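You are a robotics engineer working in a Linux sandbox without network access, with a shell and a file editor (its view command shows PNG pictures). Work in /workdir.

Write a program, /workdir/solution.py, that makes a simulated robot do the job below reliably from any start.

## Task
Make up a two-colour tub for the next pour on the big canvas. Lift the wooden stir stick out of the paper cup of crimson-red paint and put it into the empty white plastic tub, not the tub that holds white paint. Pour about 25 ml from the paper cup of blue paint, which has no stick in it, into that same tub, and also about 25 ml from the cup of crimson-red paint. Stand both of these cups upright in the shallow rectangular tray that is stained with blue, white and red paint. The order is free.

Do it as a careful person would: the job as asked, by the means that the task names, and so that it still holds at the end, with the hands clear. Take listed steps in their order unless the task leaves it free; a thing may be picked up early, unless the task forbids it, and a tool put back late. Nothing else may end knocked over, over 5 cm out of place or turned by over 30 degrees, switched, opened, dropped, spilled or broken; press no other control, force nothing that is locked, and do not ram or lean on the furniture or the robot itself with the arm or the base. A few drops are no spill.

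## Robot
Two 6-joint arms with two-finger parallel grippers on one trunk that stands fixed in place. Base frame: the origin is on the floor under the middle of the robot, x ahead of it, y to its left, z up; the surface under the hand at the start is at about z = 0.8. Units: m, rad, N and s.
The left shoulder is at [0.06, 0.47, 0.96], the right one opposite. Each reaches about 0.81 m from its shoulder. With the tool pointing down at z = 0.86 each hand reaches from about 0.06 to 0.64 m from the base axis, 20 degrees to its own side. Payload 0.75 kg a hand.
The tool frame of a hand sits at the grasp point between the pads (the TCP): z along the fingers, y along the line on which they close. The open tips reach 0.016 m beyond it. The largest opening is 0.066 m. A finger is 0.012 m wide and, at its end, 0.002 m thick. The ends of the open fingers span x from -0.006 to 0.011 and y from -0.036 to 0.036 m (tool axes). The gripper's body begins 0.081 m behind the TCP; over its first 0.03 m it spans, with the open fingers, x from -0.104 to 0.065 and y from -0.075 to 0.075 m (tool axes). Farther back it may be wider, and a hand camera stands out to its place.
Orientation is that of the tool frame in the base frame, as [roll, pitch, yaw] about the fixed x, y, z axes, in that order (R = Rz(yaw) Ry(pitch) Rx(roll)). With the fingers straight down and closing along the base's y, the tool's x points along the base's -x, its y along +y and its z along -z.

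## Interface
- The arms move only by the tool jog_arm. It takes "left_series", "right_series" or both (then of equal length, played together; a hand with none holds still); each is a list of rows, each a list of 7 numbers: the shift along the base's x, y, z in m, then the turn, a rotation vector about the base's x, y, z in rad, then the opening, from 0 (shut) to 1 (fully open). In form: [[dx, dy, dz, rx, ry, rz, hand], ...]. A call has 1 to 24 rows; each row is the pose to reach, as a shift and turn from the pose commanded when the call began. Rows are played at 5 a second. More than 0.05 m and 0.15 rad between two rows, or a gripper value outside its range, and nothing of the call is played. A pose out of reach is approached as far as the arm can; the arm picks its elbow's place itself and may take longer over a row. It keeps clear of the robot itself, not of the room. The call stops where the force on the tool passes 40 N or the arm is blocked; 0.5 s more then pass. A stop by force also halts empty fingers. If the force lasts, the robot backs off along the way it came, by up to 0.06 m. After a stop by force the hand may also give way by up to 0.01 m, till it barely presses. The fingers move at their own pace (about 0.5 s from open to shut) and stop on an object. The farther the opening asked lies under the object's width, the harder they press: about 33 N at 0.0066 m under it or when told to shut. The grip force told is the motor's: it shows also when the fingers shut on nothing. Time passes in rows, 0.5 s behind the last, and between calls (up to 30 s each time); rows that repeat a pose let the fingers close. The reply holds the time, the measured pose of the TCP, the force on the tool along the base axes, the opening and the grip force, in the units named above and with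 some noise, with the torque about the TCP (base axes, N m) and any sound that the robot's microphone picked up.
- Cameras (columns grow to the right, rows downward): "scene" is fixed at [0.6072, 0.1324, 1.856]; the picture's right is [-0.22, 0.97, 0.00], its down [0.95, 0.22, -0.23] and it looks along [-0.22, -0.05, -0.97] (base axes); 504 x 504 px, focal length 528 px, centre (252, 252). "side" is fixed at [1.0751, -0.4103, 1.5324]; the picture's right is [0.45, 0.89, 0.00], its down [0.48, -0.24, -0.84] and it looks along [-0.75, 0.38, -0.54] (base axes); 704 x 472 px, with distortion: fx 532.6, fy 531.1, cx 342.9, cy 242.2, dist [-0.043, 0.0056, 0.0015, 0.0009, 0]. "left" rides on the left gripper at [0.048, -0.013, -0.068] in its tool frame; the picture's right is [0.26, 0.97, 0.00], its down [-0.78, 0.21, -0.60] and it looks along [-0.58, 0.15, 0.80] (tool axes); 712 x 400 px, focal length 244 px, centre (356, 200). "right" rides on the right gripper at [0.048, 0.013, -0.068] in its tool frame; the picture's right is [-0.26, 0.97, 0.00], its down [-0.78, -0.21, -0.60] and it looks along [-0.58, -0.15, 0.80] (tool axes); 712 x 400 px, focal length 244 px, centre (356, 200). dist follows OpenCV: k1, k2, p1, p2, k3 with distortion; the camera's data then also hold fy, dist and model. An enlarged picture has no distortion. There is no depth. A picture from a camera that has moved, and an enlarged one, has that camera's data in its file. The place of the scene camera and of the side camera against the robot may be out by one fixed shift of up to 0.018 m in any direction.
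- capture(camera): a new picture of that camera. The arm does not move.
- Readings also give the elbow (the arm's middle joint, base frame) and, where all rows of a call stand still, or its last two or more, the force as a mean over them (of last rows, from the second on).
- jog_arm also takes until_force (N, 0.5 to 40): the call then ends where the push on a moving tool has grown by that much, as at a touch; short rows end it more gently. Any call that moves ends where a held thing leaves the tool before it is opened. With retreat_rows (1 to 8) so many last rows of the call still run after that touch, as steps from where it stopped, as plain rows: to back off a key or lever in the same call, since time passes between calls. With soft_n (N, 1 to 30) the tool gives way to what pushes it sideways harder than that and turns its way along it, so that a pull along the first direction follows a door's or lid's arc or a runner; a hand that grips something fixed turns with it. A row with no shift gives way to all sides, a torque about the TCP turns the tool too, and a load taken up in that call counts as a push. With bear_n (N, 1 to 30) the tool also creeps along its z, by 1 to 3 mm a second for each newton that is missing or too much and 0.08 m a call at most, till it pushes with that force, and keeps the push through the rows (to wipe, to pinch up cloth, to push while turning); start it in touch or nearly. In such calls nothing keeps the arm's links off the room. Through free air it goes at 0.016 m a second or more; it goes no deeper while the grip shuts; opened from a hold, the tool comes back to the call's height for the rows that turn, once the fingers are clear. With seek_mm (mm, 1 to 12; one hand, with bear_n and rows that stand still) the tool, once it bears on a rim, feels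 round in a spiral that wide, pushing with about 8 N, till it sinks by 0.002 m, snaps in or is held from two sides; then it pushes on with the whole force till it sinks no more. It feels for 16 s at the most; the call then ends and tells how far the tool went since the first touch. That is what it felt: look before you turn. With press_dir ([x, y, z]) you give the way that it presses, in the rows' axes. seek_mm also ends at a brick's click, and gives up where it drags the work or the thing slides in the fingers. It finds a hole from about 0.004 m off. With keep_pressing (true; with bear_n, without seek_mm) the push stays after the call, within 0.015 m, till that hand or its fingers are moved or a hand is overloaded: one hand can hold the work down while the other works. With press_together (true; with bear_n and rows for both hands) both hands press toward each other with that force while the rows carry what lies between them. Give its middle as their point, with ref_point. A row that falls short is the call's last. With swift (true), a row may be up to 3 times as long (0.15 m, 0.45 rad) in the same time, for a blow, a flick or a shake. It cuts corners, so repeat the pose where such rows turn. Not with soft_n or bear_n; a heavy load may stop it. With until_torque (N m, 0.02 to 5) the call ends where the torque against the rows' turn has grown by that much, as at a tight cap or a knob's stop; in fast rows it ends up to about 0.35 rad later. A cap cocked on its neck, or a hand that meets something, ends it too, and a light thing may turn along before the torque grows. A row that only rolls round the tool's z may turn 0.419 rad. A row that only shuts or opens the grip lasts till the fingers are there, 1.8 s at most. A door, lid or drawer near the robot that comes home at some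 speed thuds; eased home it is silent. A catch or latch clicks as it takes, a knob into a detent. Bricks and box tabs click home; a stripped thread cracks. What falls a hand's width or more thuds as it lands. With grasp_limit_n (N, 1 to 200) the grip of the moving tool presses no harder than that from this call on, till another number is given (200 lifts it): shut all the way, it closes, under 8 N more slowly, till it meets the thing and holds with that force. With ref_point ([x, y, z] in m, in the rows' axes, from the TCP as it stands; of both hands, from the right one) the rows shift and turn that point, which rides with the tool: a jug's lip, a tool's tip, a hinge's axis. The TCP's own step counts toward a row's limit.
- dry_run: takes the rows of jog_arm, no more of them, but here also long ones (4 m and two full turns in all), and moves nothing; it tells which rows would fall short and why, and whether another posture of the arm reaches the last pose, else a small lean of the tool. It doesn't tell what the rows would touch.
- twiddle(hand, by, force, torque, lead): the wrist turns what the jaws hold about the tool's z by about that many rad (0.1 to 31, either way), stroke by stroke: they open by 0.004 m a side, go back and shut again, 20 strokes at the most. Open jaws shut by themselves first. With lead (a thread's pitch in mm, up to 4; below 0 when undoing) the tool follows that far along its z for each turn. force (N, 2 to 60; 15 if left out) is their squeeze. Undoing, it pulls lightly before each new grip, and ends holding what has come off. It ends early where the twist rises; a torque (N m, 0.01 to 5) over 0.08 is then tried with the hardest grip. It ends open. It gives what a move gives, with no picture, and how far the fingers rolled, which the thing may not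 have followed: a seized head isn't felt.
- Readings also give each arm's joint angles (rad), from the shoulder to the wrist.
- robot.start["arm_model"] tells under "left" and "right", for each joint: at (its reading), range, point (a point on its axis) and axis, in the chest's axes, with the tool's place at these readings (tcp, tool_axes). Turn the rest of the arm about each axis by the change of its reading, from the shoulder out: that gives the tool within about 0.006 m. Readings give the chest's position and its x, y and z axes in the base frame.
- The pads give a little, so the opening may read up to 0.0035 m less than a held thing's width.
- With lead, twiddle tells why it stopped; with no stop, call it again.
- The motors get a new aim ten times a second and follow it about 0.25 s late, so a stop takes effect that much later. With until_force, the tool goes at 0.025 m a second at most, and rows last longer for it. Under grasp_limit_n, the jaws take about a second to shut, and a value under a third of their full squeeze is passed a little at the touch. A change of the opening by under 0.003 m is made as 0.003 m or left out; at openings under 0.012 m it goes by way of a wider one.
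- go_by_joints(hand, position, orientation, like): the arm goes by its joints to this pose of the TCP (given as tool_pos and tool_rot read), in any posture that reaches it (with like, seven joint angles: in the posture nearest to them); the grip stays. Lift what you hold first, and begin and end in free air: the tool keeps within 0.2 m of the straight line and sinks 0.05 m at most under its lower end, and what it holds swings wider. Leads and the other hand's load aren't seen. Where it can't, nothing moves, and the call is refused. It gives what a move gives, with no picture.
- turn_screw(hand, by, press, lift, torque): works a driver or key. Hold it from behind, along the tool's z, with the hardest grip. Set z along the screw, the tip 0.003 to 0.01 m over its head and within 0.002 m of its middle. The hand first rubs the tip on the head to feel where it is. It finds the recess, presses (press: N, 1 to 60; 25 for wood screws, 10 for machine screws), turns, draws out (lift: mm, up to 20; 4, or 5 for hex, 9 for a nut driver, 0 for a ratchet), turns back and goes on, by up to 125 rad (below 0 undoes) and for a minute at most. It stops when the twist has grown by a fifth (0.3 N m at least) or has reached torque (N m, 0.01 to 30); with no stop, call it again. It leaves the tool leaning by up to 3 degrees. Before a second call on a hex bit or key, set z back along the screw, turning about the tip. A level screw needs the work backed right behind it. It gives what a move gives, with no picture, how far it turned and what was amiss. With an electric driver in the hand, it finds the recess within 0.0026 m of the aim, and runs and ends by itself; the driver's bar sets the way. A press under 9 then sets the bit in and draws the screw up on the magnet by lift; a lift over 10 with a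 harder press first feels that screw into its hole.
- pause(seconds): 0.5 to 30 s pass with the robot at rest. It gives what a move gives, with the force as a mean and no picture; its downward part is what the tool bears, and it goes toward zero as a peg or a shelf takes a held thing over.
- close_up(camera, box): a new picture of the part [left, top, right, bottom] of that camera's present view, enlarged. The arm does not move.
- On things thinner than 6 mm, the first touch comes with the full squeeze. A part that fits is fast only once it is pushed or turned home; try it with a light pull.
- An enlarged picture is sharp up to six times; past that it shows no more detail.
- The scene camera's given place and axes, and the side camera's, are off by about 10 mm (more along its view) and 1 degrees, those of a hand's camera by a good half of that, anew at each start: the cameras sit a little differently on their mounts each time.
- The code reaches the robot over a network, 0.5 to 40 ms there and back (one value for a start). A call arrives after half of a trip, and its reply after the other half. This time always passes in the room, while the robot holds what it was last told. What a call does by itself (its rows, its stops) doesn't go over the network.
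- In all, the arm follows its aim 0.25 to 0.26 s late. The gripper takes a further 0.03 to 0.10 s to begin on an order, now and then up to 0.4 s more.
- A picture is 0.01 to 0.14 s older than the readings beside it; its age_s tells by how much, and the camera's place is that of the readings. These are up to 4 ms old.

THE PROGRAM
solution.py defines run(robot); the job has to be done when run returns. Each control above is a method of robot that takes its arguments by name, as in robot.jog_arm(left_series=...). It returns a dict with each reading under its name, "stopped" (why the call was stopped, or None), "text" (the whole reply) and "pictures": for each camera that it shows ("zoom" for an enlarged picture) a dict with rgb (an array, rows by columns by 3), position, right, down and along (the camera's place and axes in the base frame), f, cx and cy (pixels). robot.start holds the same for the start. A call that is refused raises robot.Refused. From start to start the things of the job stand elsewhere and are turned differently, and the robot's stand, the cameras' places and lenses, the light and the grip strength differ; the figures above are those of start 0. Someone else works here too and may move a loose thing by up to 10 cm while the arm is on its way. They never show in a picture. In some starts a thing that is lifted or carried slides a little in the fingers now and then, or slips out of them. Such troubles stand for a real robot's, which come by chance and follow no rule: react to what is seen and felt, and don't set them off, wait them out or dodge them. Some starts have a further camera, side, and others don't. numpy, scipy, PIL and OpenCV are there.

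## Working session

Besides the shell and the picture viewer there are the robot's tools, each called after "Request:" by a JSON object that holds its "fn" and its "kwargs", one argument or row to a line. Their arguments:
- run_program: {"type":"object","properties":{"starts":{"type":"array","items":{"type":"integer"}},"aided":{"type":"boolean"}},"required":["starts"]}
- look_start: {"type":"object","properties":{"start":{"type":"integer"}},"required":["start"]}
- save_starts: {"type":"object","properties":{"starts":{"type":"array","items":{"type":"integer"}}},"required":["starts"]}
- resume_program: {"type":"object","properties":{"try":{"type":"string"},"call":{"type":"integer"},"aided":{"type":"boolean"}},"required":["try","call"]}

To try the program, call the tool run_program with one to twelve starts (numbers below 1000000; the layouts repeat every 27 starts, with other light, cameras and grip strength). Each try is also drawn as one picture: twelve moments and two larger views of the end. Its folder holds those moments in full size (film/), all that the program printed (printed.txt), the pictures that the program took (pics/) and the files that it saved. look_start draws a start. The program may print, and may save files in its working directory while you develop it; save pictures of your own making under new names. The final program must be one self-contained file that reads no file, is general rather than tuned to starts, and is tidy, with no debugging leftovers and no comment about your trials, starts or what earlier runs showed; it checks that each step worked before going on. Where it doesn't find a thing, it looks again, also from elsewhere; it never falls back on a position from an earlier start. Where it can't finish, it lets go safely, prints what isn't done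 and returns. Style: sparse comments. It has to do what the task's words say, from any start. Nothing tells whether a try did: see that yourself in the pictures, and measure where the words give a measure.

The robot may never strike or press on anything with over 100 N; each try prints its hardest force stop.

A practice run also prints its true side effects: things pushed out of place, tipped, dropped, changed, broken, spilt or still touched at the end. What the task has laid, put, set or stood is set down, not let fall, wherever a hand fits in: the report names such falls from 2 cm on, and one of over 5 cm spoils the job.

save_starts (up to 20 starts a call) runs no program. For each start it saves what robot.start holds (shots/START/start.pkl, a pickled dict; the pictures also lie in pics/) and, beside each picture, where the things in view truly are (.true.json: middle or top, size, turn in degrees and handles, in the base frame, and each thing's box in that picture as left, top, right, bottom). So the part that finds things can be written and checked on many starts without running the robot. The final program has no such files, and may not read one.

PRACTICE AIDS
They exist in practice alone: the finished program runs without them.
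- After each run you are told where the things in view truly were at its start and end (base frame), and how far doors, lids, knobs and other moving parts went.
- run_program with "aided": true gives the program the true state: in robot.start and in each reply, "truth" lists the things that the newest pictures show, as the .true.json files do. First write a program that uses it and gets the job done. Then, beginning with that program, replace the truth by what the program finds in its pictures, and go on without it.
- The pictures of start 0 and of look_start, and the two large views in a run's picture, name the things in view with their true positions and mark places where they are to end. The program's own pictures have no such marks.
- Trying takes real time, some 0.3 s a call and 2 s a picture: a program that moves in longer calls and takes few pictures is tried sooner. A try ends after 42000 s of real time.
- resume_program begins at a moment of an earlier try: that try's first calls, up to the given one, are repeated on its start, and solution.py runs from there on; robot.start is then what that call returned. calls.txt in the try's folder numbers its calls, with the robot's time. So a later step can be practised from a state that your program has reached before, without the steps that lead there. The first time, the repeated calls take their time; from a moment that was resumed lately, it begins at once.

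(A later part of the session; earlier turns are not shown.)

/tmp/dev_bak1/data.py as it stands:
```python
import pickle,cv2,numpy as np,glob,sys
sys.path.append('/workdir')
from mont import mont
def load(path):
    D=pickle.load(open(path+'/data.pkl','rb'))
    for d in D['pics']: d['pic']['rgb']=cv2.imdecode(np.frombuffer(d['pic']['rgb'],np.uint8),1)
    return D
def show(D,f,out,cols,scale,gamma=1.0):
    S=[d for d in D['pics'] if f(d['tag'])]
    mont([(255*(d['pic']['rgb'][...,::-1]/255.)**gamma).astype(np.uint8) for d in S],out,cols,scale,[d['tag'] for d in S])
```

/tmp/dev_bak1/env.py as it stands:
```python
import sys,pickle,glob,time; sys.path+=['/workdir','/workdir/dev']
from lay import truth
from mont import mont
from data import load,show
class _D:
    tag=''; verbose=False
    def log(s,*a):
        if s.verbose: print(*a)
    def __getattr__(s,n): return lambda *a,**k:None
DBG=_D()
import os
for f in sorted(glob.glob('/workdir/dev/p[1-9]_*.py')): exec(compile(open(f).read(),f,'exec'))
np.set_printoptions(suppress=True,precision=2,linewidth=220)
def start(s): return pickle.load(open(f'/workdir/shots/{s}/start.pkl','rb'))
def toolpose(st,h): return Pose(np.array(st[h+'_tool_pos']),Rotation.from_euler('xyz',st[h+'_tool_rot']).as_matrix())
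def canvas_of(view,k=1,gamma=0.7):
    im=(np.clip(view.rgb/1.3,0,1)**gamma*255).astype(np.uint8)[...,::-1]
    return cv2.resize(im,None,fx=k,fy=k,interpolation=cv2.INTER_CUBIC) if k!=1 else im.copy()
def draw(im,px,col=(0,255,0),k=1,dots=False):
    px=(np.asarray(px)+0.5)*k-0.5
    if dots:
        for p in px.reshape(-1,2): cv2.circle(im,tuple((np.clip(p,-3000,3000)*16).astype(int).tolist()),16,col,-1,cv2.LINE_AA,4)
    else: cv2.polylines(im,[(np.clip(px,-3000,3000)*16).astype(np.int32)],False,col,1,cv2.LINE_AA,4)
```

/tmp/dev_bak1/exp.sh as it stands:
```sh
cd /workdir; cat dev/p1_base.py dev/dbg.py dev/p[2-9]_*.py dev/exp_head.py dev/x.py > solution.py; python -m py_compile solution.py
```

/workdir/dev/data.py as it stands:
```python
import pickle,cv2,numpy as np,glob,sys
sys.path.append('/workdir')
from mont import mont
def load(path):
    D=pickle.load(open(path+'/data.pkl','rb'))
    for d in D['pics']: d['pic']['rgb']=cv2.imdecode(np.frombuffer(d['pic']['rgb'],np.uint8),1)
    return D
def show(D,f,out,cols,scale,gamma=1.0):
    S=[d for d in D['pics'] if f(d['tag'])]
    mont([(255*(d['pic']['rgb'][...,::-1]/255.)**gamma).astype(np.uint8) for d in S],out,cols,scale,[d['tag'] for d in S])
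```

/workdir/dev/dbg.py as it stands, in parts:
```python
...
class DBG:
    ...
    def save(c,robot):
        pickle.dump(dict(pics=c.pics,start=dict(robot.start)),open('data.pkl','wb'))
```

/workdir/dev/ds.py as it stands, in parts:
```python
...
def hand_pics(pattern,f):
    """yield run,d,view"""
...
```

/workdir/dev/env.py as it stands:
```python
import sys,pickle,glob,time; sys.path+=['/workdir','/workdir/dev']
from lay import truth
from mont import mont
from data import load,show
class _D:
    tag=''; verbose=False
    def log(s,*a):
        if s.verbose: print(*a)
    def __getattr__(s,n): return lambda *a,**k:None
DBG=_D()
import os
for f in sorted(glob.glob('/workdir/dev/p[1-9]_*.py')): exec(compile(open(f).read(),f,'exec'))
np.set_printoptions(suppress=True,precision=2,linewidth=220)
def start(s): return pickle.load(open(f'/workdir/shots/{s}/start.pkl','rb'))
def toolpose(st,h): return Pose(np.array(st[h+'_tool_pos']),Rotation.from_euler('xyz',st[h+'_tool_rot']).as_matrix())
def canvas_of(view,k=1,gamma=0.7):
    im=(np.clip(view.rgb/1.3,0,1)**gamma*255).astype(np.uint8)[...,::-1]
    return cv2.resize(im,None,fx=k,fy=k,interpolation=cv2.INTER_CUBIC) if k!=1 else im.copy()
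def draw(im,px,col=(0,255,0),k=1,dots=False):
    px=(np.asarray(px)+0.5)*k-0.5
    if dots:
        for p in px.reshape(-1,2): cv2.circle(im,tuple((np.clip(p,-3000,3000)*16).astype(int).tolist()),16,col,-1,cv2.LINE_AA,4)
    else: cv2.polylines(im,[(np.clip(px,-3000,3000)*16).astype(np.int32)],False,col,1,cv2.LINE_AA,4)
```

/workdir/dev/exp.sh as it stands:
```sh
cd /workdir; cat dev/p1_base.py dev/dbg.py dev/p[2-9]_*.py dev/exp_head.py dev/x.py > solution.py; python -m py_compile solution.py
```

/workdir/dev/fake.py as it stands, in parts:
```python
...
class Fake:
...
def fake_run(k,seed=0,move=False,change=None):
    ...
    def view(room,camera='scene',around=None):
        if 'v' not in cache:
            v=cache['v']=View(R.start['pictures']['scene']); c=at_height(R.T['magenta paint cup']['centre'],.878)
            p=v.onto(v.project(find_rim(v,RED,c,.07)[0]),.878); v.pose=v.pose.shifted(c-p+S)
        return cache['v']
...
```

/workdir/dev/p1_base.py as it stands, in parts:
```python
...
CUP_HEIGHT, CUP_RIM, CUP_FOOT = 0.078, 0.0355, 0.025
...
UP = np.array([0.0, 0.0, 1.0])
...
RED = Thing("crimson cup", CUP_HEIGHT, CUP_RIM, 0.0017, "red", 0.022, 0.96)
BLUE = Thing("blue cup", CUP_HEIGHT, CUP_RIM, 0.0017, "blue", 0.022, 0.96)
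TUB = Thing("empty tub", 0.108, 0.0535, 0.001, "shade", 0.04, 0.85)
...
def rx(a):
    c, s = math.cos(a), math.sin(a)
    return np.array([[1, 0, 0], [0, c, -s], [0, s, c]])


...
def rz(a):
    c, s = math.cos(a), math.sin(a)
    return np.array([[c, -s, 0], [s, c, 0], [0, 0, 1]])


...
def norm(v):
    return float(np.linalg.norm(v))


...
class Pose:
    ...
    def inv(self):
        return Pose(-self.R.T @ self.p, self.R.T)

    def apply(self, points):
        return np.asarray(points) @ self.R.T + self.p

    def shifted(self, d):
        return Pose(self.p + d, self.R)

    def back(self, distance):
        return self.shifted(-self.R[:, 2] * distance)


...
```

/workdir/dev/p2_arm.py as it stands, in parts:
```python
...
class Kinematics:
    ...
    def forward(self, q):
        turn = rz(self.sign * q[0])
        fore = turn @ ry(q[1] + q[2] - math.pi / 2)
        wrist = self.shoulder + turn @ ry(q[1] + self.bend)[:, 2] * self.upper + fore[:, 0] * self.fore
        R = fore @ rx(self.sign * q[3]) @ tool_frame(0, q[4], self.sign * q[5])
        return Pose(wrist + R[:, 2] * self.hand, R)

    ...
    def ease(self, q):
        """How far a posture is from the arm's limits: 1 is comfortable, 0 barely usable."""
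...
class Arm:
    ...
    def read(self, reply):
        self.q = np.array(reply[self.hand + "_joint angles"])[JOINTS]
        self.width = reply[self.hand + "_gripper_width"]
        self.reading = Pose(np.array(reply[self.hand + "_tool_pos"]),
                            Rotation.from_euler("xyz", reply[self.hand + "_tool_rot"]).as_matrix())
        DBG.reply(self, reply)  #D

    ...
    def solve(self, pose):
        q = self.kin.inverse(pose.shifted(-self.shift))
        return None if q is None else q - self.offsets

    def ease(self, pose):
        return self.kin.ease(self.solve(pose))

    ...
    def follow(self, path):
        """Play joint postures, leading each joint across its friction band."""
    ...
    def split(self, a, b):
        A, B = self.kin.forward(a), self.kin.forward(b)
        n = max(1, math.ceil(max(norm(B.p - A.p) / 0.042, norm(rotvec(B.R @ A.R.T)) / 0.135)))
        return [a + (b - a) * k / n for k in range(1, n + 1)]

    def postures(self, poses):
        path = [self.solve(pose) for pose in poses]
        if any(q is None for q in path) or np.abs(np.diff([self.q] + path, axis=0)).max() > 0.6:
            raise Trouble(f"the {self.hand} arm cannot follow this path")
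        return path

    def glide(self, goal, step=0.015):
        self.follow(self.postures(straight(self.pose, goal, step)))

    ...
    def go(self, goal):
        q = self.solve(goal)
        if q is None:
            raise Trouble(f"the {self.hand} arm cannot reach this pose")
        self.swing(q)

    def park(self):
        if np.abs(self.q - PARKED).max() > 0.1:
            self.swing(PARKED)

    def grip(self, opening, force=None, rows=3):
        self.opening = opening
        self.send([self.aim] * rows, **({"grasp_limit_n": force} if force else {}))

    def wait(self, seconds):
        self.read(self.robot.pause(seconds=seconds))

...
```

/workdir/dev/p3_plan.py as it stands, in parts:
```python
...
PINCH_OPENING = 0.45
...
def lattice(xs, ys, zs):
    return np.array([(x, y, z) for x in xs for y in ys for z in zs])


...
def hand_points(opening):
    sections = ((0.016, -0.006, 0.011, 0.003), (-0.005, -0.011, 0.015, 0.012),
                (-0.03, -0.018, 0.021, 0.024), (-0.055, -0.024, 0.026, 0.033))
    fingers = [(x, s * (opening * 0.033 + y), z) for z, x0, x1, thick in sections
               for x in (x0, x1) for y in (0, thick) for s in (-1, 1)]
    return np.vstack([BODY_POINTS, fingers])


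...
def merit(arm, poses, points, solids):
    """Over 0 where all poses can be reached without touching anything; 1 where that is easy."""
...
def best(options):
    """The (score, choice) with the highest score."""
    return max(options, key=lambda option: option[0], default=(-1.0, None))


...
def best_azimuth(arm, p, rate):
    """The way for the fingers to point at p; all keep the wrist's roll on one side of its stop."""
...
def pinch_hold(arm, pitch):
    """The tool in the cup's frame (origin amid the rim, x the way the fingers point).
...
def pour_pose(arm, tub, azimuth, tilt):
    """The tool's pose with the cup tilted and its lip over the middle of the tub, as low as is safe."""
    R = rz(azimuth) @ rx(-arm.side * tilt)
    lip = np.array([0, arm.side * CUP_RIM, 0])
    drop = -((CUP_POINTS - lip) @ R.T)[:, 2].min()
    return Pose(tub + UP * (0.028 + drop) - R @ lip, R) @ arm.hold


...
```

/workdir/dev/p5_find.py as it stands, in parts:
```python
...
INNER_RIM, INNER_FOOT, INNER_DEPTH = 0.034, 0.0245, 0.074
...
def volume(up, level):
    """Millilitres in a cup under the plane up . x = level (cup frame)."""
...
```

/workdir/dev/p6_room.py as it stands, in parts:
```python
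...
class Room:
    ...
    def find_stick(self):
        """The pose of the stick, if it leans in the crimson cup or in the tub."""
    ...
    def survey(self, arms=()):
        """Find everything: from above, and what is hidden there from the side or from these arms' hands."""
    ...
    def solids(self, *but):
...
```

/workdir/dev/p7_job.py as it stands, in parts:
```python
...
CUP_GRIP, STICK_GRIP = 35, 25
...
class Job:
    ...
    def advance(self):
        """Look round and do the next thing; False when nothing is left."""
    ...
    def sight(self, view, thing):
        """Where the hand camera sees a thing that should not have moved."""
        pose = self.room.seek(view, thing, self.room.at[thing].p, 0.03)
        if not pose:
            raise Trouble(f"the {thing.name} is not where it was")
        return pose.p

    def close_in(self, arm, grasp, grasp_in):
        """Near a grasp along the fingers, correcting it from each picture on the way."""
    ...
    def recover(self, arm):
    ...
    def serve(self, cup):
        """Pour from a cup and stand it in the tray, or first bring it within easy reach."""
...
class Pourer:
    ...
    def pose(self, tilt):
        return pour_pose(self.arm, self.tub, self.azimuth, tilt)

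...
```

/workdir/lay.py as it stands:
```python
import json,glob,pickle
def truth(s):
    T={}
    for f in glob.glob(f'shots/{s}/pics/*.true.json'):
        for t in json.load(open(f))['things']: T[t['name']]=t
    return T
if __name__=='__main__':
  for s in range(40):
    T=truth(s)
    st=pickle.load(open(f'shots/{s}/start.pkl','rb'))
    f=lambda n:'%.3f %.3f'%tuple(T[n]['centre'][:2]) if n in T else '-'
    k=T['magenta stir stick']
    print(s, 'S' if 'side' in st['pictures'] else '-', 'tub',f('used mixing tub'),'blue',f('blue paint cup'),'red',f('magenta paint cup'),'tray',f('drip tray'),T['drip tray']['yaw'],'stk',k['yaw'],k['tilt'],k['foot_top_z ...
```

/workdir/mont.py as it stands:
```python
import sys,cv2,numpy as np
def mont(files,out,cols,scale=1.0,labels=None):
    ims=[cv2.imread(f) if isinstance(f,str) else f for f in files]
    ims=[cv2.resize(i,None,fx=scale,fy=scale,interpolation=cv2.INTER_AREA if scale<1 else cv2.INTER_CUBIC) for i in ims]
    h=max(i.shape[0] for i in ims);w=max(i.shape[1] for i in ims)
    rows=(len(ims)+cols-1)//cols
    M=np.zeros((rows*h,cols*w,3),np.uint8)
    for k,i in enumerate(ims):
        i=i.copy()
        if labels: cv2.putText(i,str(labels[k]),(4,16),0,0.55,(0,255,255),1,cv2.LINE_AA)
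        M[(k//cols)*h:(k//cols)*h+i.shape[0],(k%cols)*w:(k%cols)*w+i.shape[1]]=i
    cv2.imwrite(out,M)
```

```bash
cd /workdir; ls runs | tail -4; for r in runs/028_*; do echo $r; grep -E " pool " $r/log.txt | sed 's/ pool / /' | awk '{$1=$1};1' | tr '\n' ';'; echo; done; cat dev/ds.py
```

```text
028_start160
029_start160
030_start160
031_start160
runs/028_start111
202.6 [ 3.276 0.965 -100.289] 0.572;264.9 [ 2.878 0.763 -97.354] 0.646;316.3 [ 3.134 1.019 -96.072] 0.685;388.1 [ 2.59 0.905 -95.876] 0.597;446.9 [ 2.339 0.694 -92.299] 0.648;497.0 [ 2.246 0.305 -92.366] 0.648;547.9 [ 2.335 0.731 -91.33 ] 0.642;
runs/028_start113
333.4 [ 2.116 1.65 -100.858] 0.608;393.5 [ 2.087 1.252 -97.328] 0.692;444.1 [ 1.819 1.51 -97.268] 0.687;497.2 [ 2.199 1.318 -96.693] 0.716;617.5 [ 2.728 1.866 -96.833] 0.708;674.3 [ 2.276 1.626 -93.461] 0.78;722.6 [ 2.386 1.326 -93.073] 0.781;
runs/028_start127
242.4 [ 0.431 -0.145 -100.481] 0.587;301.9 [ 0.799 -0.069 -97.517] 0.623;353.1 [ 0.317 -0.551 -96.212] 0.648;475.3 [ 1.635 0.592 -96.546] 0.678;534.1 [ 1.665 0.463 -93.164] 0.759;583.4 [ 1.387 0.653 -92.313] 0.766;
runs/028_start134

runs/028_start149
141.6 [ 1.086 0.757 -98.611] 0.55;201.5 [ 1.158 0.48 -94.93 ] 0.616;253.7 [ 1.311 0.59 -95.095] 0.621;306.0 [ 1.425 0.672 -93.986] 0.642;381.1 [ 2.437 1.86 -94.008] 0.635;440.8 [ 2.711 1.567 -90.861] 0.724;491.7 [ 2.806 1.76 -90.8 ] 0.728;544.4 [ 2.515 1.717 -90.534] 0.725;594.7 [ 2.579 1.627 -90.529] 0.723;645.4 [ 2.93 1.825 -89.014] 0.745;
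runs/028_start160
272.3 [ 1.978 0.343 -97.932] 0.479;330.6 [ 2.366 0.889 -95.554] 0.582;382.4 [ 2.456 0.605 -94.114] 0.655;509.6 [ 2.468 0.699 -94.688] 0.67;569.3 [ 2.433 0.776 -91.766] 0.724;620.1 [ 2.419 0.876 -90.252] 0.721;
from env import *
def hand_pics(pattern,f):
    """yield run,d,view"""
    for r in sorted(sum([glob.glob(p) for p in pattern.split()],[])):
        if not os.path.exists(r+'/data.pkl'): continue
        D=load(r); st=D['start']; M={}
        for d in D['pics']:
            if not f(d['tag']): continue
            if 'hand' not in d: yield r,d,View(d['pic']); continue
            h=d['hand']
            if 'mnt' in d: M[h]=Pose(*d['mnt'])
            if h not in M: M[h]=find_mount(st['pictures'][h],toolpose(st,h),st[h+'_gripper_width'])[0]
            d['mount']=M[h]; d['tool']=Pose(d['p'],d['R']@rot(d['twist']))
            v=hand_view(d['pic'],M[h],d['width']); v.pose=d['tool']@M[h]
            if d.get('load') in('crimson cup','blue cup') and not d['zoom']:
                cv2.fillConvexPoly(v.clear,v.outline((d['tool']@Pose(*d['hold0']).inv()).apply(CUP_POINTS*[1.08,1.08,1])),0)
            yield r,d,v
RUNS='runs/009_* runs/010_*'
```

```bash
cd /workdir; cat dev/env.py | head -60; cat > dev/a.py <<'E'
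import sys; sys.path.insert(0,'dev')
from ds import *
ims=[]
for r,d,v in hand_pics('runs/028_start160',lambda t:t=='gauge'):
    im=np.ascontiguousarray(d['pic']['rgb']); print(im.shape,d['pic']['f'],v.pose.p)
    ims.append(im)
mont(ims[:4],'m1.png',2,1)
E
python dev/a.py
```

```text
import sys,pickle,glob,time; sys.path+=['/workdir','/workdir/dev']
from lay import truth
from mont import mont
from data import load,show
class _D:
    tag=''; verbose=False
    def log(s,*a):
        if s.verbose: print(*a)
    def __getattr__(s,n): return lambda *a,**k:None
DBG=_D()
import os
for f in sorted(glob.glob('/workdir/dev/p[1-9]_*.py')): exec(compile(open(f).read(),f,'exec'))
np.set_printoptions(suppress=True,precision=2,linewidth=220)
def start(s): return pickle.load(open(f'/workdir/shots/{s}/start.pkl','rb'))
def toolpose(st,h): return Pose(np.array(st[h+'_tool_pos']),Rotation.from_euler('xyz',st[h+'_tool_rot']).as_matrix())
def canvas_of(view,k=1,gamma=0.7):
    im=(np.clip(view.rgb/1.3,0,1)**gamma*255).astype(np.uint8)[...,::-1]
    return cv2.resize(im,None,fx=k,fy=k,interpolation=cv2.INTER_CUBIC) if k!=1 else im.copy()
def draw(im,px,col=(0,255,0),k=1,dots=False):
    px=(np.asarray(px)+0.5)*k-0.5
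    if dots:
        for p in px.reshape(-1,2): cv2.circle(im,tuple((np.clip(p,-3000,3000)*16).astype(int).tolist()),16,col,-1,cv2.LINE_AA,4)
    else: cv2.polylines(im,[(np.clip(px,-3000,3000)*16).astype(np.int32)],False,col,1,cv2.LINE_AA,4)
(400, 712, 3) 732.5 [0.43 0.07 1.07]
(400, 712, 3) 727.0 [0.42 0.08 1.07]
(400, 712, 3) 727.0 [0.43 0.08 1.07]
(400, 712, 3) 700.8 [0.42 0.08 1.07]
(400, 712, 3) 700.8 [0.42 0.08 1.07]
(400, 712, 3) 700.8 [0.42 0.08 1.07]
```

View /workdir/m1.png

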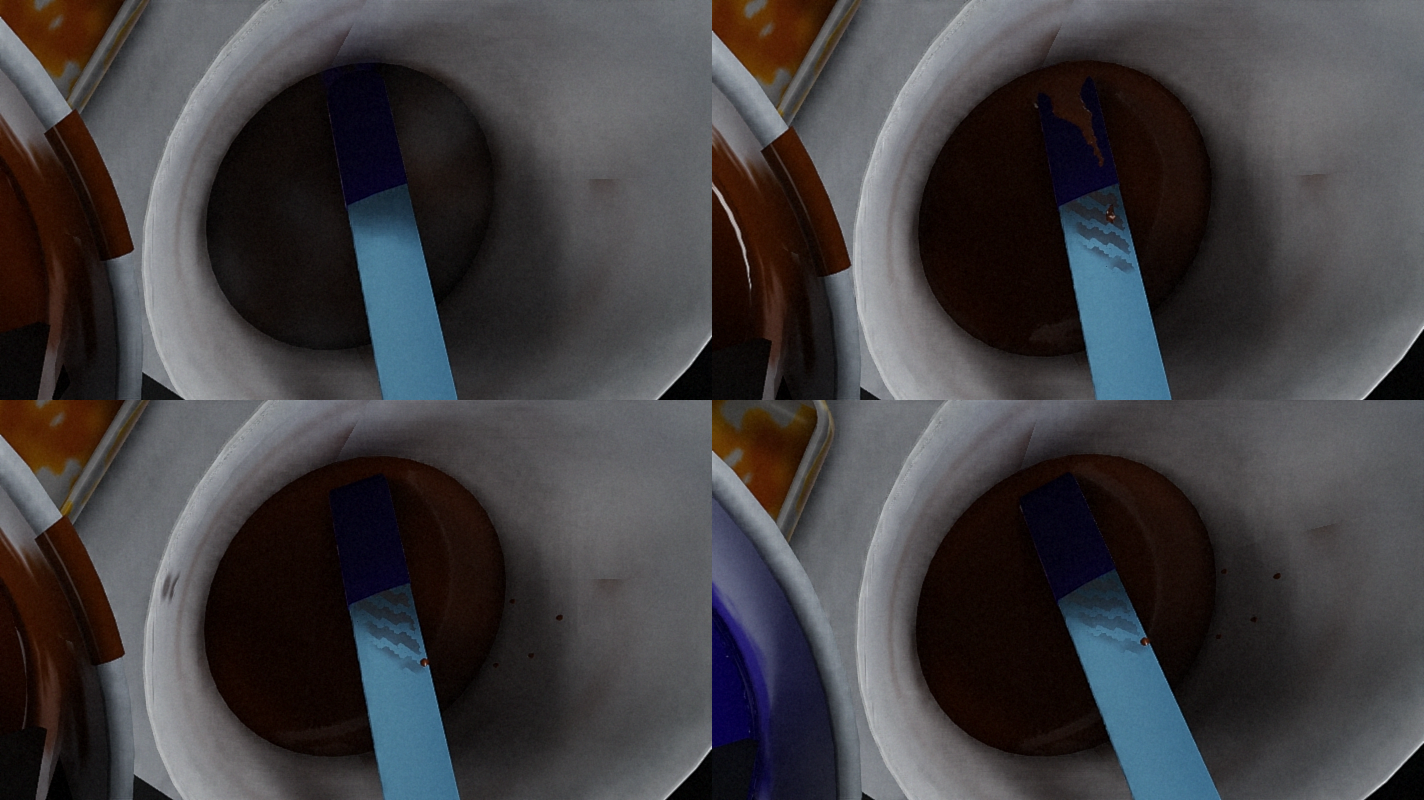

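```bash
cd /workdir; cat > dev/t_dose.py <<'E'
import sys; sys.path.insert(0,'dev')
from env import *
import re
keep=lambda t:volume(rx(t)[:,2],-INNER_RIM*math.sin(t))
for r in sorted(sum([glob.glob(p) for p in sys.argv[1:]],[])):
    o=''; V=[]
    for l in open(r+'/log.txt'):
        n=[float(x) for x in re.findall(r'-?\d+\.?\d*',l)]
        if ' poured ' in l:
            if n[1]==0: o+='\n%s %s t%.0f'%(r[5:],l.split()[2][0],n[0]); V=[]
            else: o+=' g%.1f(t%.0f)'%(n[1],n[0])
        elif ' paint [' in l: V.append(n[5]); o+=' V%.1f'%n[5]
        elif ' drain [' in l and V: o+=' | %.1f° geo%.1f'%(n[2],V[-1]-keep(math.radians(n[2])))
    print(o,end='')
E
python dev/t_dose.py 'runs/02[78]_*'
```

```text
027_start20 b t216 V47.1 V55.1 | 66.3° geo26.3 g19.9(t273) | 68.2° geo31.2 g21.8(t322)
027_start20 c t393 V92.7 V82.8 | 57.3° geo26.3 g23.2(t448)
027_start23 b t220 V69.9 V67.4 | 62.0° geo26.1 g20.1(t277) | 64.0° geo32.0 g27.8(t325)
027_start23 c t400 V95.5 V93.8 | 54.6° geo27.9 g11.3(t484) | 57.8° geo39.0 g22.0(t536)
027_start24 b t258 V58.1 V58.6 | 65.1° geo26.3 g18.9(t313) | 66.7° geo30.8 g26.1(t363)
027_start24 c t485 V70.6 V71.5 | 60.7° geo26.2 g20.6(t541) | 62.1° geo30.7 g20.2(t588) | 63.6° geo35.0 g22.3(t638)
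028_start111 b t207 V72.1 V66.8 | 62.4° geo26.9 g16.7(t270) | 65.2° geo34.8 g24.0(t321)
028_start111 c t393 V72.9 V69.5 | 62.1° geo28.6 g20.8(t451) | 63.3° geo32.0 g20.4(t501) | 64.4° geo35.3 g26.5(t552)
028_start113 b t338 V67.6 V63.7 | 63.4° geo26.7 g20.0(t398) | 65.3° geo32.2 g20.4(t449) | 67.0° geo36.7 g23.7(t502)
028_start113 c t622 V103.2 V100.7 | 52.3° geo26.8 g19.5(t679) | 54.0° geo32.7 g21.7(t727)
028_start127 b t247 V72.2 V69.4 | 62.3° geo29.1 g16.8(t306) | 64.4° geo35.1 g24.3(t357)
028_start127 c t480 V76.5 V74.1 | 60.1° geo27.1 g19.6(t539) | 61.9° geo32.7 g24.5(t588)
028_start149 b t146 V59.0 V53.3 | 67.1° geo26.5 g21.1(t206) | 68.7° geo30.5 g20.2(t258) | 70.5° geo34.8 g26.6(t310)
028_start149 c t386 V72.9 V70.8 | 61.4° geo27.6 g18.4(t445) | 63.2° geo33.1 g18.8(t496) | 65.4° geo39.3 g20.4(t549) | 66.5° geo42.5 g20.4(t599) | 67.9° geo46.0 g29.4(t650)
028_start160 b t277 V71.4 V67.3 | 62.4° geo27.3 g13.6(t335) | 65.9° geo37.3 g22.0(t387)
028_start160 c t514 V70.0 V64.1 | 63.4° geo27.1 g17.0(t574) | 66.2° geo34.8 g26.0(t625)
```

Request:
{"fn": "resume_program", "kwargs": {
  "try": "028_start160",
  "call": 227
}}

```text
start 160: the program ran to its end; ended at 627 s after 11 calls; force stops 0; side effects: magenta cup tipped; spilled 74 ml or g; magenta cup is still touched; something was spilt; picture: runs/032_start160/film.png
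truly, at the start (base frame, m): magenta stir stick middle [0.675, 0.238, 0.867], turned 148.0 degrees; used mixing tub middle [0.369, 0.076, 0.854], turned 4.0 degrees; blue paint cup middle [0.465, -0.067, 0.839], turned -4.0 degrees; drip tray middle [0.52, 0.15, 0.811], turned 90.0 degrees; magenta paint cup middle [0.693, 0.227, 0.839], turned 90.0 degrees; blue stir stick middle [0.39, -0.15, 0.801], turned 90.0 degrees
truly, at the end (base frame, m): magenta stir stick middle [0.36, 0.08, 0.861], turned 135.0 degrees; used mixing tub middle [0.369, 0.076, 0.854], turned 4.0 degrees; blue paint cup middle [0.539, 0.104, 0.843], turned 1.0 degrees; drip tray middle [0.52, 0.15, 0.811], turned 90.0 degrees; magenta paint cup middle [0.33, 0.216, 1.017], turned 161.0 degrees; airbrush trigger middle [0.512, 0.315, 0.811], slid to -0.0 (shut 0.0, open 0.003); airbrush middle [0.522, 0.342, 0.808], turned 179.0 degrees; white paint tub middle [0.43, -0.45, 0.854], turned 90.0 degrees; upturned paper cup middle [0.654, 0.122, 0.839], turned -50.0 degrees; white paint bottle cap middle [0.368, -0.87, 0.951], turned 130.0 degrees
truly, parts that move: airbrush trigger slides from 0 (shut) to 3 (open) mm: -0 at the start, -0 to -0 on the way, -0 at the end
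028_start160 509.6 514.2 crimson cup
0.349890115950921 [0.36 0.22 0.93] -1.1527726613616864
[0.31730802 0.41167591 1.68430864 0.99962857 1.97638362 2.35852323] [0.19735205 0.53574806 1.93227904 1.54060359 2.11911    2.39724741] [-6.24720439e-06 -1.33115581e-04 -1.82499925e-04 -3.96357968e-04
 -7.63792156e-04  1.47059399e-03]
tilt 117.44283933415888
```

Request:
{"fn": "resume_program", "kwargs": {
  "try": "028_start160",
  "call": 261
}}

```text
start 160: the program ran to its end; ended at 738 s after 11 calls; force stops 0; side effects: magenta cup tipped; spilled 44 ml or g; magenta cup is still touched; something was spilt; picture: runs/033_start160/film.png
truly, at the start (base frame, m): magenta stir stick middle [0.675, 0.238, 0.867], turned 148.0 degrees; used mixing tub middle [0.369, 0.076, 0.854], turned 4.0 degrees; blue paint cup middle [0.465, -0.067, 0.839], turned -4.0 degrees; drip tray middle [0.52, 0.15, 0.811], turned 90.0 degrees; magenta paint cup middle [0.693, 0.227, 0.839], turned 90.0 degrees; blue stir stick middle [0.39, -0.15, 0.801], turned 90.0 degrees
truly, at the end (base frame, m): magenta stir stick middle [0.36, 0.08, 0.861], turned 135.0 degrees; used mixing tub middle [0.369, 0.076, 0.854], turned 4.0 degrees; blue paint cup middle [0.539, 0.104, 0.843], turned 1.0 degrees; drip tray middle [0.52, 0.15, 0.811], turned 90.0 degrees; magenta paint cup middle [0.331, 0.216, 1.017], turned 162.0 degrees; airbrush trigger middle [0.512, 0.315, 0.811], slid to -0.0 (shut 0.0, open 0.003); airbrush middle [0.522, 0.342, 0.808], turned 179.0 degrees; white paint tub middle [0.43, -0.45, 0.854], turned 90.0 degrees; upturned paper cup middle [0.654, 0.122, 0.839], turned -50.0 degrees; white paint bottle cap middle [0.368, -0.87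, 0.951], turned 130.0 degrees
truly, parts that move: airbrush trigger slides from 0 (shut) to 3 (open) mm: -0 at the start, -0 to -0 on the way, -0 at the end
028_start160 620.1 624.8 crimson cup
0.34999318347856756 [0.36 0.22 0.93] -1.1527726613616864
[0.31793475 0.41551459 1.67771294 0.99607399 1.98519019 2.35963953] [0.1949387  0.53370353 1.93904345 1.54292426 2.11911    2.38912919] [ 2.05383532e-05 -1.59137069e-04 -1.79895989e-04 -4.32421478e-04
 -7.93318655e-04  1.52747297e-03]
tilt 117.45445548123475
```

```bash
cd /workdir; for r in runs/02[6-9]_* runs/03*; do echo $r $(stat -c %y $r/printed.txt | cut -c9-19) $(stat -c %y $r/solution.py | cut -c9-19) $(stat -c %y $r/film.png | cut -c9-19) $(tail -1 $r/calls.txt); done; uptime; ps aux --sort=-%cpu | head -5 | cut -c1-200
```

```text
runs/026_start17 30 22:34:32 30 21:49:52 01 00:00:00 220 498.5 s close_up
runs/026_start18 30 22:37:09 30 21:49:50 01 00:00:00 267 640.6 s close_up
runs/026_start20 30 22:36:49 30 21:49:52 01 00:00:00 299 720.8 s close_up
runs/027_start20 30 23:45:06 30 22:52:05 01 00:00:00 206 476.1 s close_up
runs/027_start23 30 23:54:50 30 22:52:05 01 00:00:00 237 566.0 s close_up
runs/027_start24 31 00:09:22 30 22:52:05 01 00:00:00 277 669.8 s close_up
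runs/028_start111 31 01:01:40 31 00:17:37 01 00:00:00 238 583.5 s close_up
runs/028_start113 31 01:04:53 31 00:17:37 01 00:00:00 302 759.1 s close_up
runs/028_start127 31 01:07:01 31 00:17:36 01 00:00:00 252 619.9 s close_up
runs/028_start134 31 00:25:04 31 00:17:37 01 00:00:00 75 190.2 s close_up
runs/028_start149 31 01:16:49 31 00:17:37 01 00:00:00 248 680.5 s close_up
runs/028_start160 31 01:08:39 31 00:17:49 01 00:00:00 275 657.9 s close_up
runs/029_start160 31 02:18:38 31 02:06:45 01 00:00:00 130 281.9 s jog_arm
runs/030_start160 31 02:50:06 31 02:20:26 01 00:00:00 138 390.9 s capture
runs/031_start160 31 04:35:35 31 03:10:26 01 00:00:00 172 500.7 s capture
runs/032_start160 31 05:42:02 31 05:05:54 01 00:00:00 238 626.8 s capture
runs/033_start160 31 07:28:37 31 06:12:39 01 00:00:00 272 737.6 s capture
 07:50:04 up 1 day,  5:45,  0 users,  load average: 0.00, 0.00, 0.00
USER       PID %CPU %MEM    VSZ   RSS TTY      STAT START   TIME COMMAND
agent    10562  6.5  0.0   5872  3188 ?        S    07:50   0:00 bash /dev/fd/3
root     10429  0.3  0.0      0     0 ?        I    07:13   0:08 [kdamond.0]
root         1  0.3  0.3  66268 13792 ?        S<Ll Dec30   6:28 /process_api --firecracker-init --addr 0.0.0.0:2024 --max-ws-buffer-size 32768 --block-local-connections --log-vsock-port 5002 --contro
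```

```bash
cd /workdir; for r in runs/024_*; do echo "== $r $(cat $r/printed.txt | tr '\n' ' ')"; grep -E "paint \[|drain \[|hold shut|hold lifted" $r/log.txt | cut -c1-150 | awk '{$1=$1};1' | sed 's/(\[.*\], /tilt /'; done; cat dev/t_level.py
```

```text
== runs/024_start14 own 26.5 left 40.1 again 39.0 
50.6 hold shut w 0.005 sure 0.84 dp [-2.2 1.7 4.2] dr [ 2.3 -3.1 0. ] tilt 1)
53.3 hold lifted w 0.005 sure 0.899 dp [-0. -0.1 0.1] dr [-0. -0.4 0. ] tilt 1)
64.1 paint [ 21.772 21.432 -75.205 55.365] 63.069 0.298
70.6 paint [ 47.917 47.968 -90.24 53.952] 68.056 0.372
74.1 drain [ 62.179 61.961 -90.046] tilt 65)
116.7 paint [ 53.871 53.885 -85.117 62.375] 40.091 0.262
163.0 paint [ 54.354 53.988 -85.765 62.743] 38.987 0.344
== runs/024_start15 own 21.4 left 39.8 own 32.0 left 29.1 again 29.2 
55.0 hold shut w 0.004 sure 0.844 dp [-2. 0.3 4.3] dr [ 4.7 -2.5 0. ] tilt 4)
57.7 hold lifted w 0.004 sure 0.872 dp [-0.3 -1.9 1.8] dr [-0. 4.6 -0. ] tilt 4)
68.0 paint [ 21.772 22.7 -61.75 55.661] 62.038 0.186
74.5 paint [ 48.212 48.306 -84.2 55.486] 62.647 0.377
78.3 drain [ 63.994 63.77 -89.772] tilt 65)
120.9 paint [ 55.686 54.588 -84.337 62.479] 39.778 0.305
123.7 drain [ 65.222 65.162 -89.717] tilt 67)
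166.5 paint [ 55.686 55.278 -84.022 66.228] 29.1 0.211
213.2 paint [ 58.207 58.527 -82.633 66.196] 29.186 0.269
== runs/024_start16 own 25.9 left 38.9 again 38.0 
49.9 hold shut w 0.005 sure 0.99 dp [-0. 1.2 1.4] dr [ 2.5 -0.8 0. ] tilt 2)
52.4 hold lifted w 0.005 sure 0.994 dp [-0.2 0.2 0.1] dr [-0. -2.4 -0. ] tilt 2)
63.0 paint [ 21.772 21.463 -82.829 54.629] 65.658 0.399
69.3 paint [ 47.18 47.102 -88.961 54.445] 66.309 0.359
73.9 drain [ 62.755 63.193 -89.926] tilt 64)
116.4 paint [ 54.447 54.017 -87.55 62.767] 38.916 0.331
162.9 paint [ 54.745 54.38 -89.189 63.082] 37.978 0.322
53.9 hold shut w 0.004 sure 0.958 dp [-1. 1. -3.2] dr [ 4.7 -6.6 0. ] tilt 11)
56.6 hold lifted w 0.004 sure 0.966 dp [-0.7 1.2 -1. ] dr [0.1 1.6 0. ] tilt 11)
68.4 paint [ 21.772 21.477 -100.601 57.464] 55.841 0.364
75.1 paint [ 50.016 49.844 -92.522 61.795] 41.853 0.342
79.6 drain [ 72.197 72.308 -89.623] tilt 66)
123.6 paint [ 63.889 63.596 -91.389 64.068] 35.106 0.189
126.6 drain [ 75.062 74.913 -90.255] tilt 69)
171.3 paint [ 63.889 67.014 -65.518 68.02 ] 24.437 0.135
== runs/024_start39 own 20.1 left 39.0 own 23.1 left 35.9 again 36.0 
48.5 hold shut w 0.005 sure 0.955 dp [-0. 2. -2.3] dr [ 0.8 -3.1 0. ] tilt 5)
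51.1 hold lifted w 0.005 sure 0.942 dp [ 0.1 -0. -0. ] dr [0.1 0.7 0. ] tilt 5)
65.4 paint [ 21.772 21.262 -102.577 52.26 ] 74.072 0.287
71.7 paint [ 44.812 45.004 -102.982 56.093] 60.536 0.31
75.9 drain [ 64.729 64.502 -90.471] tilt 61)
119.0 paint [ 56.421 56.012 -88.507 62.748] 38.97 0.179
122.2 drain [ 66.422 66.364 -89.772] tilt 62)
165.4 paint [ 56.421 55.983 -102.124 63.796] 35.89 0.265
211.9 paint [ 55.774 55.438 -92.859 63.743] 36.044 0.24
== runs/024_start8 own 18.5 left 51.2 own 36.6 left 33.2 again 30.9 
55.0 hold shut w 0.005 sure 0.991 dp [-0.1 1.1 1.8] dr [ 0.1 0.7 -0. ] tilt 0)
57.7 hold lifted w 0.005 sure 0.994 dp [ 0.1 1. -0.9] dr [ 0.1 -2.1 0. ] tilt 0)
72.8 paint [ 21.772 21.297 -81.537 53.232] 70.616 0.557
78.8 paint [ 45.783 45.494 -86.557 53.051] 71.259 0.455
82.4 drain [ 61.145 60.922 -90.016] tilt 62)
124.0 paint [ 52.837 48.253 -83.011 58.848] 51.221 0.238
126.7 drain [ 63.155 63.065 -89.602] tilt 68)
168.5 paint [ 52.837 53.778 -77.523 64.738] 33.198 0.291
214.4 paint [ 56.717 56.265 -80.186 65.572] 30.881 0.31
from ds import *
# independent check of the doses: level in the tub from scene close-ups
def level(v,truth):
    c=at_height(truth['used mixing tub']['centre'],.908)
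    rim,sure=find_rim(v,TUB,c,0.035)
    p=v.onto(v.project(rim),.908)
    fine=circle(160)[::-1]*(TUB.radius-TUB.bead/2)
    sc=bead_score(v,TUB,lambda g:(p+g*[1,1,0])[:,None]+fine*(1+g[:,2:,None]),np.zeros(3))
    g,_=search(sc,np.zeros(3),[.001,.001,.05],3000,10); p=p+g*[1,1,0]; k=1+g[2]
    far=heading(p-v.pose.p); turns=far+np.linspace(-1.3,1.3,90); ring=np.stack([np.cos(turns),np.sin(turns),0*turns],1)
    L=np.log(v.smooth(1.0)[...,1]+.05); zs=np.arange(-.11,-.08,.0001); S=[]
    for z in zs:
        px=v.project(p+k*(ring*(0.0525+z*0.101)+UP*z))[None]; n=normals(px)
        S.append(np.sort(np.abs(lookup(L,px+n)-lookup(L,px-n))[0])[20:].mean())
    z=zs[np.argmax(S)]
    return z,k,v.project(p+k*(ring*(0.0525+z*0.101)+UP*z)),v.project(p+fine*k)
if __name__=='__main__':
  ims=[]; last=None
  for r,d,v in hand_pics(sys.argv[1],lambda t:t.startswith('stick scene')):
    if not d['truth']: os.chdir('/workdir'); d['truth']=truth(int(r.split('start')[1])%27); os.chdir('dev')
    if not d['zoom'] or norm(v.project(at_height(d['truth']['used mixing tub']['centre'],.908))-np.array(v.clear.shape[::-1])/2)>170: continue
    z,k,px,rim=level(v,d['truth'])
    if r!=last: z0=z; print(); print(r,open(r+'/printed.txt').read().replace('\n','|')[:150]); last=r
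    vol=lambda z:math.pi*((0.0525+z*.101)**3-(0.0525+z0*.101)**3)/3/.101*1e6
    print('  t%.0f z%.1f %.1fml'%(d['t'],z*1000,vol(z)*-.1065/z0*1.02),end='')
    im=canvas_of(v); draw(im,px[::4],dots=True); draw(im,rim[::4],dots=True); ims.append(cv2.resize(im,(300,300)))
  print(); mont(ims,'m1.png',5,1)
```

```bash
cd /workdir; cp dev/x.py dev/x_dump.py; cat > dev/x.py <<'E'

def dump_tub(job):
    arm,room=job.arm,job.room; arm.park(); room.survey(job.arms); stick=room.find_stick(); solids=room.solids(TUB); tub=room.at[TUB].p
    off=np.array([0,-arm.side*.019,0]); opts=[]
    for pitch in (70,64):
        hold=pinch_hold(arm,math.radians(pitch))
        def rate(a):
            g=Pose(tub+rz(a)@off,rz(a))@hold
            s=merit(arm,[g,g.back(.045),g.shifted(UP*.1)],hand_points(PINCH_OPENING),solids)
            return min(s,.6,(norm((g.p-stick.p)[:2])-.02)*15 if stick else 1)
        s,a=best_azimuth(arm,tub,rate); opts.append((s+pitch*.01,(hold,a)))
    s,(hold,az)=best(opts); DBG.log('tub grasp',s,az)
    at=lambda t:Pose(t+rz(az)@off,rz(az))@hold
    job.close_in(arm,at(tub),lambda v:at(job.sight(v,TUB)))
    arm.grip(0,CUP_GRIP,6); arm.hold=hold; DBG.held='used mixing tub'; DBG.log('tub width',arm.width)
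    arm.glide(arm.pose.shifted(UP*.1),.008)
    opts=[]
    for p in lattice((.33,.36,.39),np.arange(0.1,.4,.04),[.95]):
        s,a=best_azimuth(arm,p,lambda a:min(arm.ease(pour_pose(arm,p,a,t)) for t in np.radians([0,30,60,80])))
        opts.append((min(s,.4)-.3*norm(p-tub)-p[0],(p,a)))
    s,(p,a)=best(opts); DBG.log('dump at',s,p,a)
    arm.go(pour_pose(arm,p,a,0))
    arm.follow(arm.postures([pour_pose(arm,p,a,t) for t in np.radians(np.arange(0,81,3))]))
    P=pour_pose(arm,p,a,1.4); q0=arm.solve(P); lip=np.array([0,CUP_RIM,0]); C0=P@arm.hold.inv()
    def res(q):
        C=arm.kin.forward(q+arm.offsets).shifted(arm.shift)@arm.hold.inv()
        return np.concatenate([(C.apply(lip)-C0.apply(lip))*30,(C.R.T@UP-[0,-math.sin(2.1),math.cos(2.1)])*5,(q-q0)*.1])
    q=least_squares(res,q0,bounds=(arm.kin.low+.08,arm.kin.high-.08)).x
    arm.follow([q0+(q-q0)*s for s in np.linspace(0,1,20)[1:]])
    arm.wait(30); arm.wait(20); DBG.tag='dumped'; arm.view()
    print('tub tilt %.0f'%np.degrees(math.acos((arm.pose@arm.hold.inv()).R[2,2])),DBG.truth.get('used mixing tub',{}).get('tilt') if hasattr(DBG,'pics') and isinstance(DBG.truth,dict) else '')

def run(robot):
    open('/workdir/dev/x.py').close()
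    T={t['name']:t for t in robot.start['truth']} if 'truth' in robot.start else robot.T
    cup=BLUE if T['blue paint cup']['centre'][1]<-.045 else RED
    job=Job(robot); serve=job.serve; job.serve=lambda c:serve(cup); job.dosed=lambda c:job.pours[c]>=1
    troubles=0
    try:
        while troubles<8:
            try:
                if job.pours[cup] and not any(a.load for a in job.arms): dump_tub(job); break
                job.advance()
            except (Trouble,robot.Refused) as t:
                print(t); DBG.log('TROUBLE',t); troubles+=1
                for arm in job.arms: job.recover(arm)
    finally: DBG.save(robot)
E
cat > dev/a.py <<'E'
import sys; sys.path.insert(0,'dev')
from fake import *
import env
exec(compile(open('dev/x.py').read(),'x.py','exec'),env.__dict__)
for k in eval(sys.argv[1]):
    log=fake_run(k,3); print('   ',log[-1])
E
(OMP_NUM_THREADS=1 python dev/a.py "[25,26,5,24,19,22]" > /tmp/f1.txt 2>&1 & OMP_NUM_THREADS=1 python dev/a.py "[7,2,20,11,14,16]" > /tmp/f2.txt 2>&1; wait); cat /tmp/f1.txt /tmp/f2.txt | cut -c1-200
```

```text
25 3 t279 cpu7 tub tilt relays 2 gap (-0.024, 'empty tub/near') (0.108, 'white stir stick/stand')  0 []
    tub tilt 120
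26 3 t274 cpu6 tub tilt relays 2 gap (-0.024, 'empty tub/near') (0.099, 'blue stir stick/stick over')  0 []
    tub tilt 120
5 3 t274 cpu6 tub tilt relays 2 gap (-0.024, 'empty tub/near') (0.077, 'airbrush/near')  0 []
    tub tilt 120
24 3 t281 cpu6 tub tilt relays 2 gap (-0.024, 'empty tub/near') (0.028, 'blue stir stick/shut')  0 []
    tub tilt 120
19 3 t282 cpu6 tub tilt relays 2 gap (-0.024, 'empty tub/near') (0.014, 'blue stir stick/shut')  0 []
    tub tilt 120
22 3 t242 cpu4 tub tilt relays 0 gap (-0.024, 'empty tub/near') (0.012, 'upturned paper cup/near')  0 []
    tub tilt 120
7 3 t244 cpu4 tub tilt relays 0 gap (-0.024, 'empty tub/near') (0.01, 'upturned paper cup/near')  0 []
    tub tilt 120
2 3 t280 cpu6 tub tilt relays 2 gap (-0.024, 'empty tub/near') (0.136, 'white stir stick/stand')  0 []
    tub tilt 120
20 3 t234 cpu3 tub tilt relays 0 gap (-0.024, 'empty tub/near') (0.048, 'airbrush/spot empty tub')  0 []
    tub tilt 120
11 3 t234 cpu3 tub tilt relays 0 gap (-0.024, 'empty tub/near') (0.058, 'airbrush/spot empty tub')  0 []
    tub tilt 120
14 3 t233 cpu4 tub tilt relays 0 gap (-0.024, 'empty tub/near') (0.05, 'airbrush/spot empty tub')  0 []
    tub tilt 120
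16 3 t231 cpu3 tub tilt relays 0 gap (-0.024, 'empty tub/near') (0.065, 'airbrush/spot empty tub')  0 []
    tub tilt 120
```

```bash
cd /workdir; bash dev/exp.sh; cp -r dev /tmp/dev_bak3
```

```text
(no output)
```

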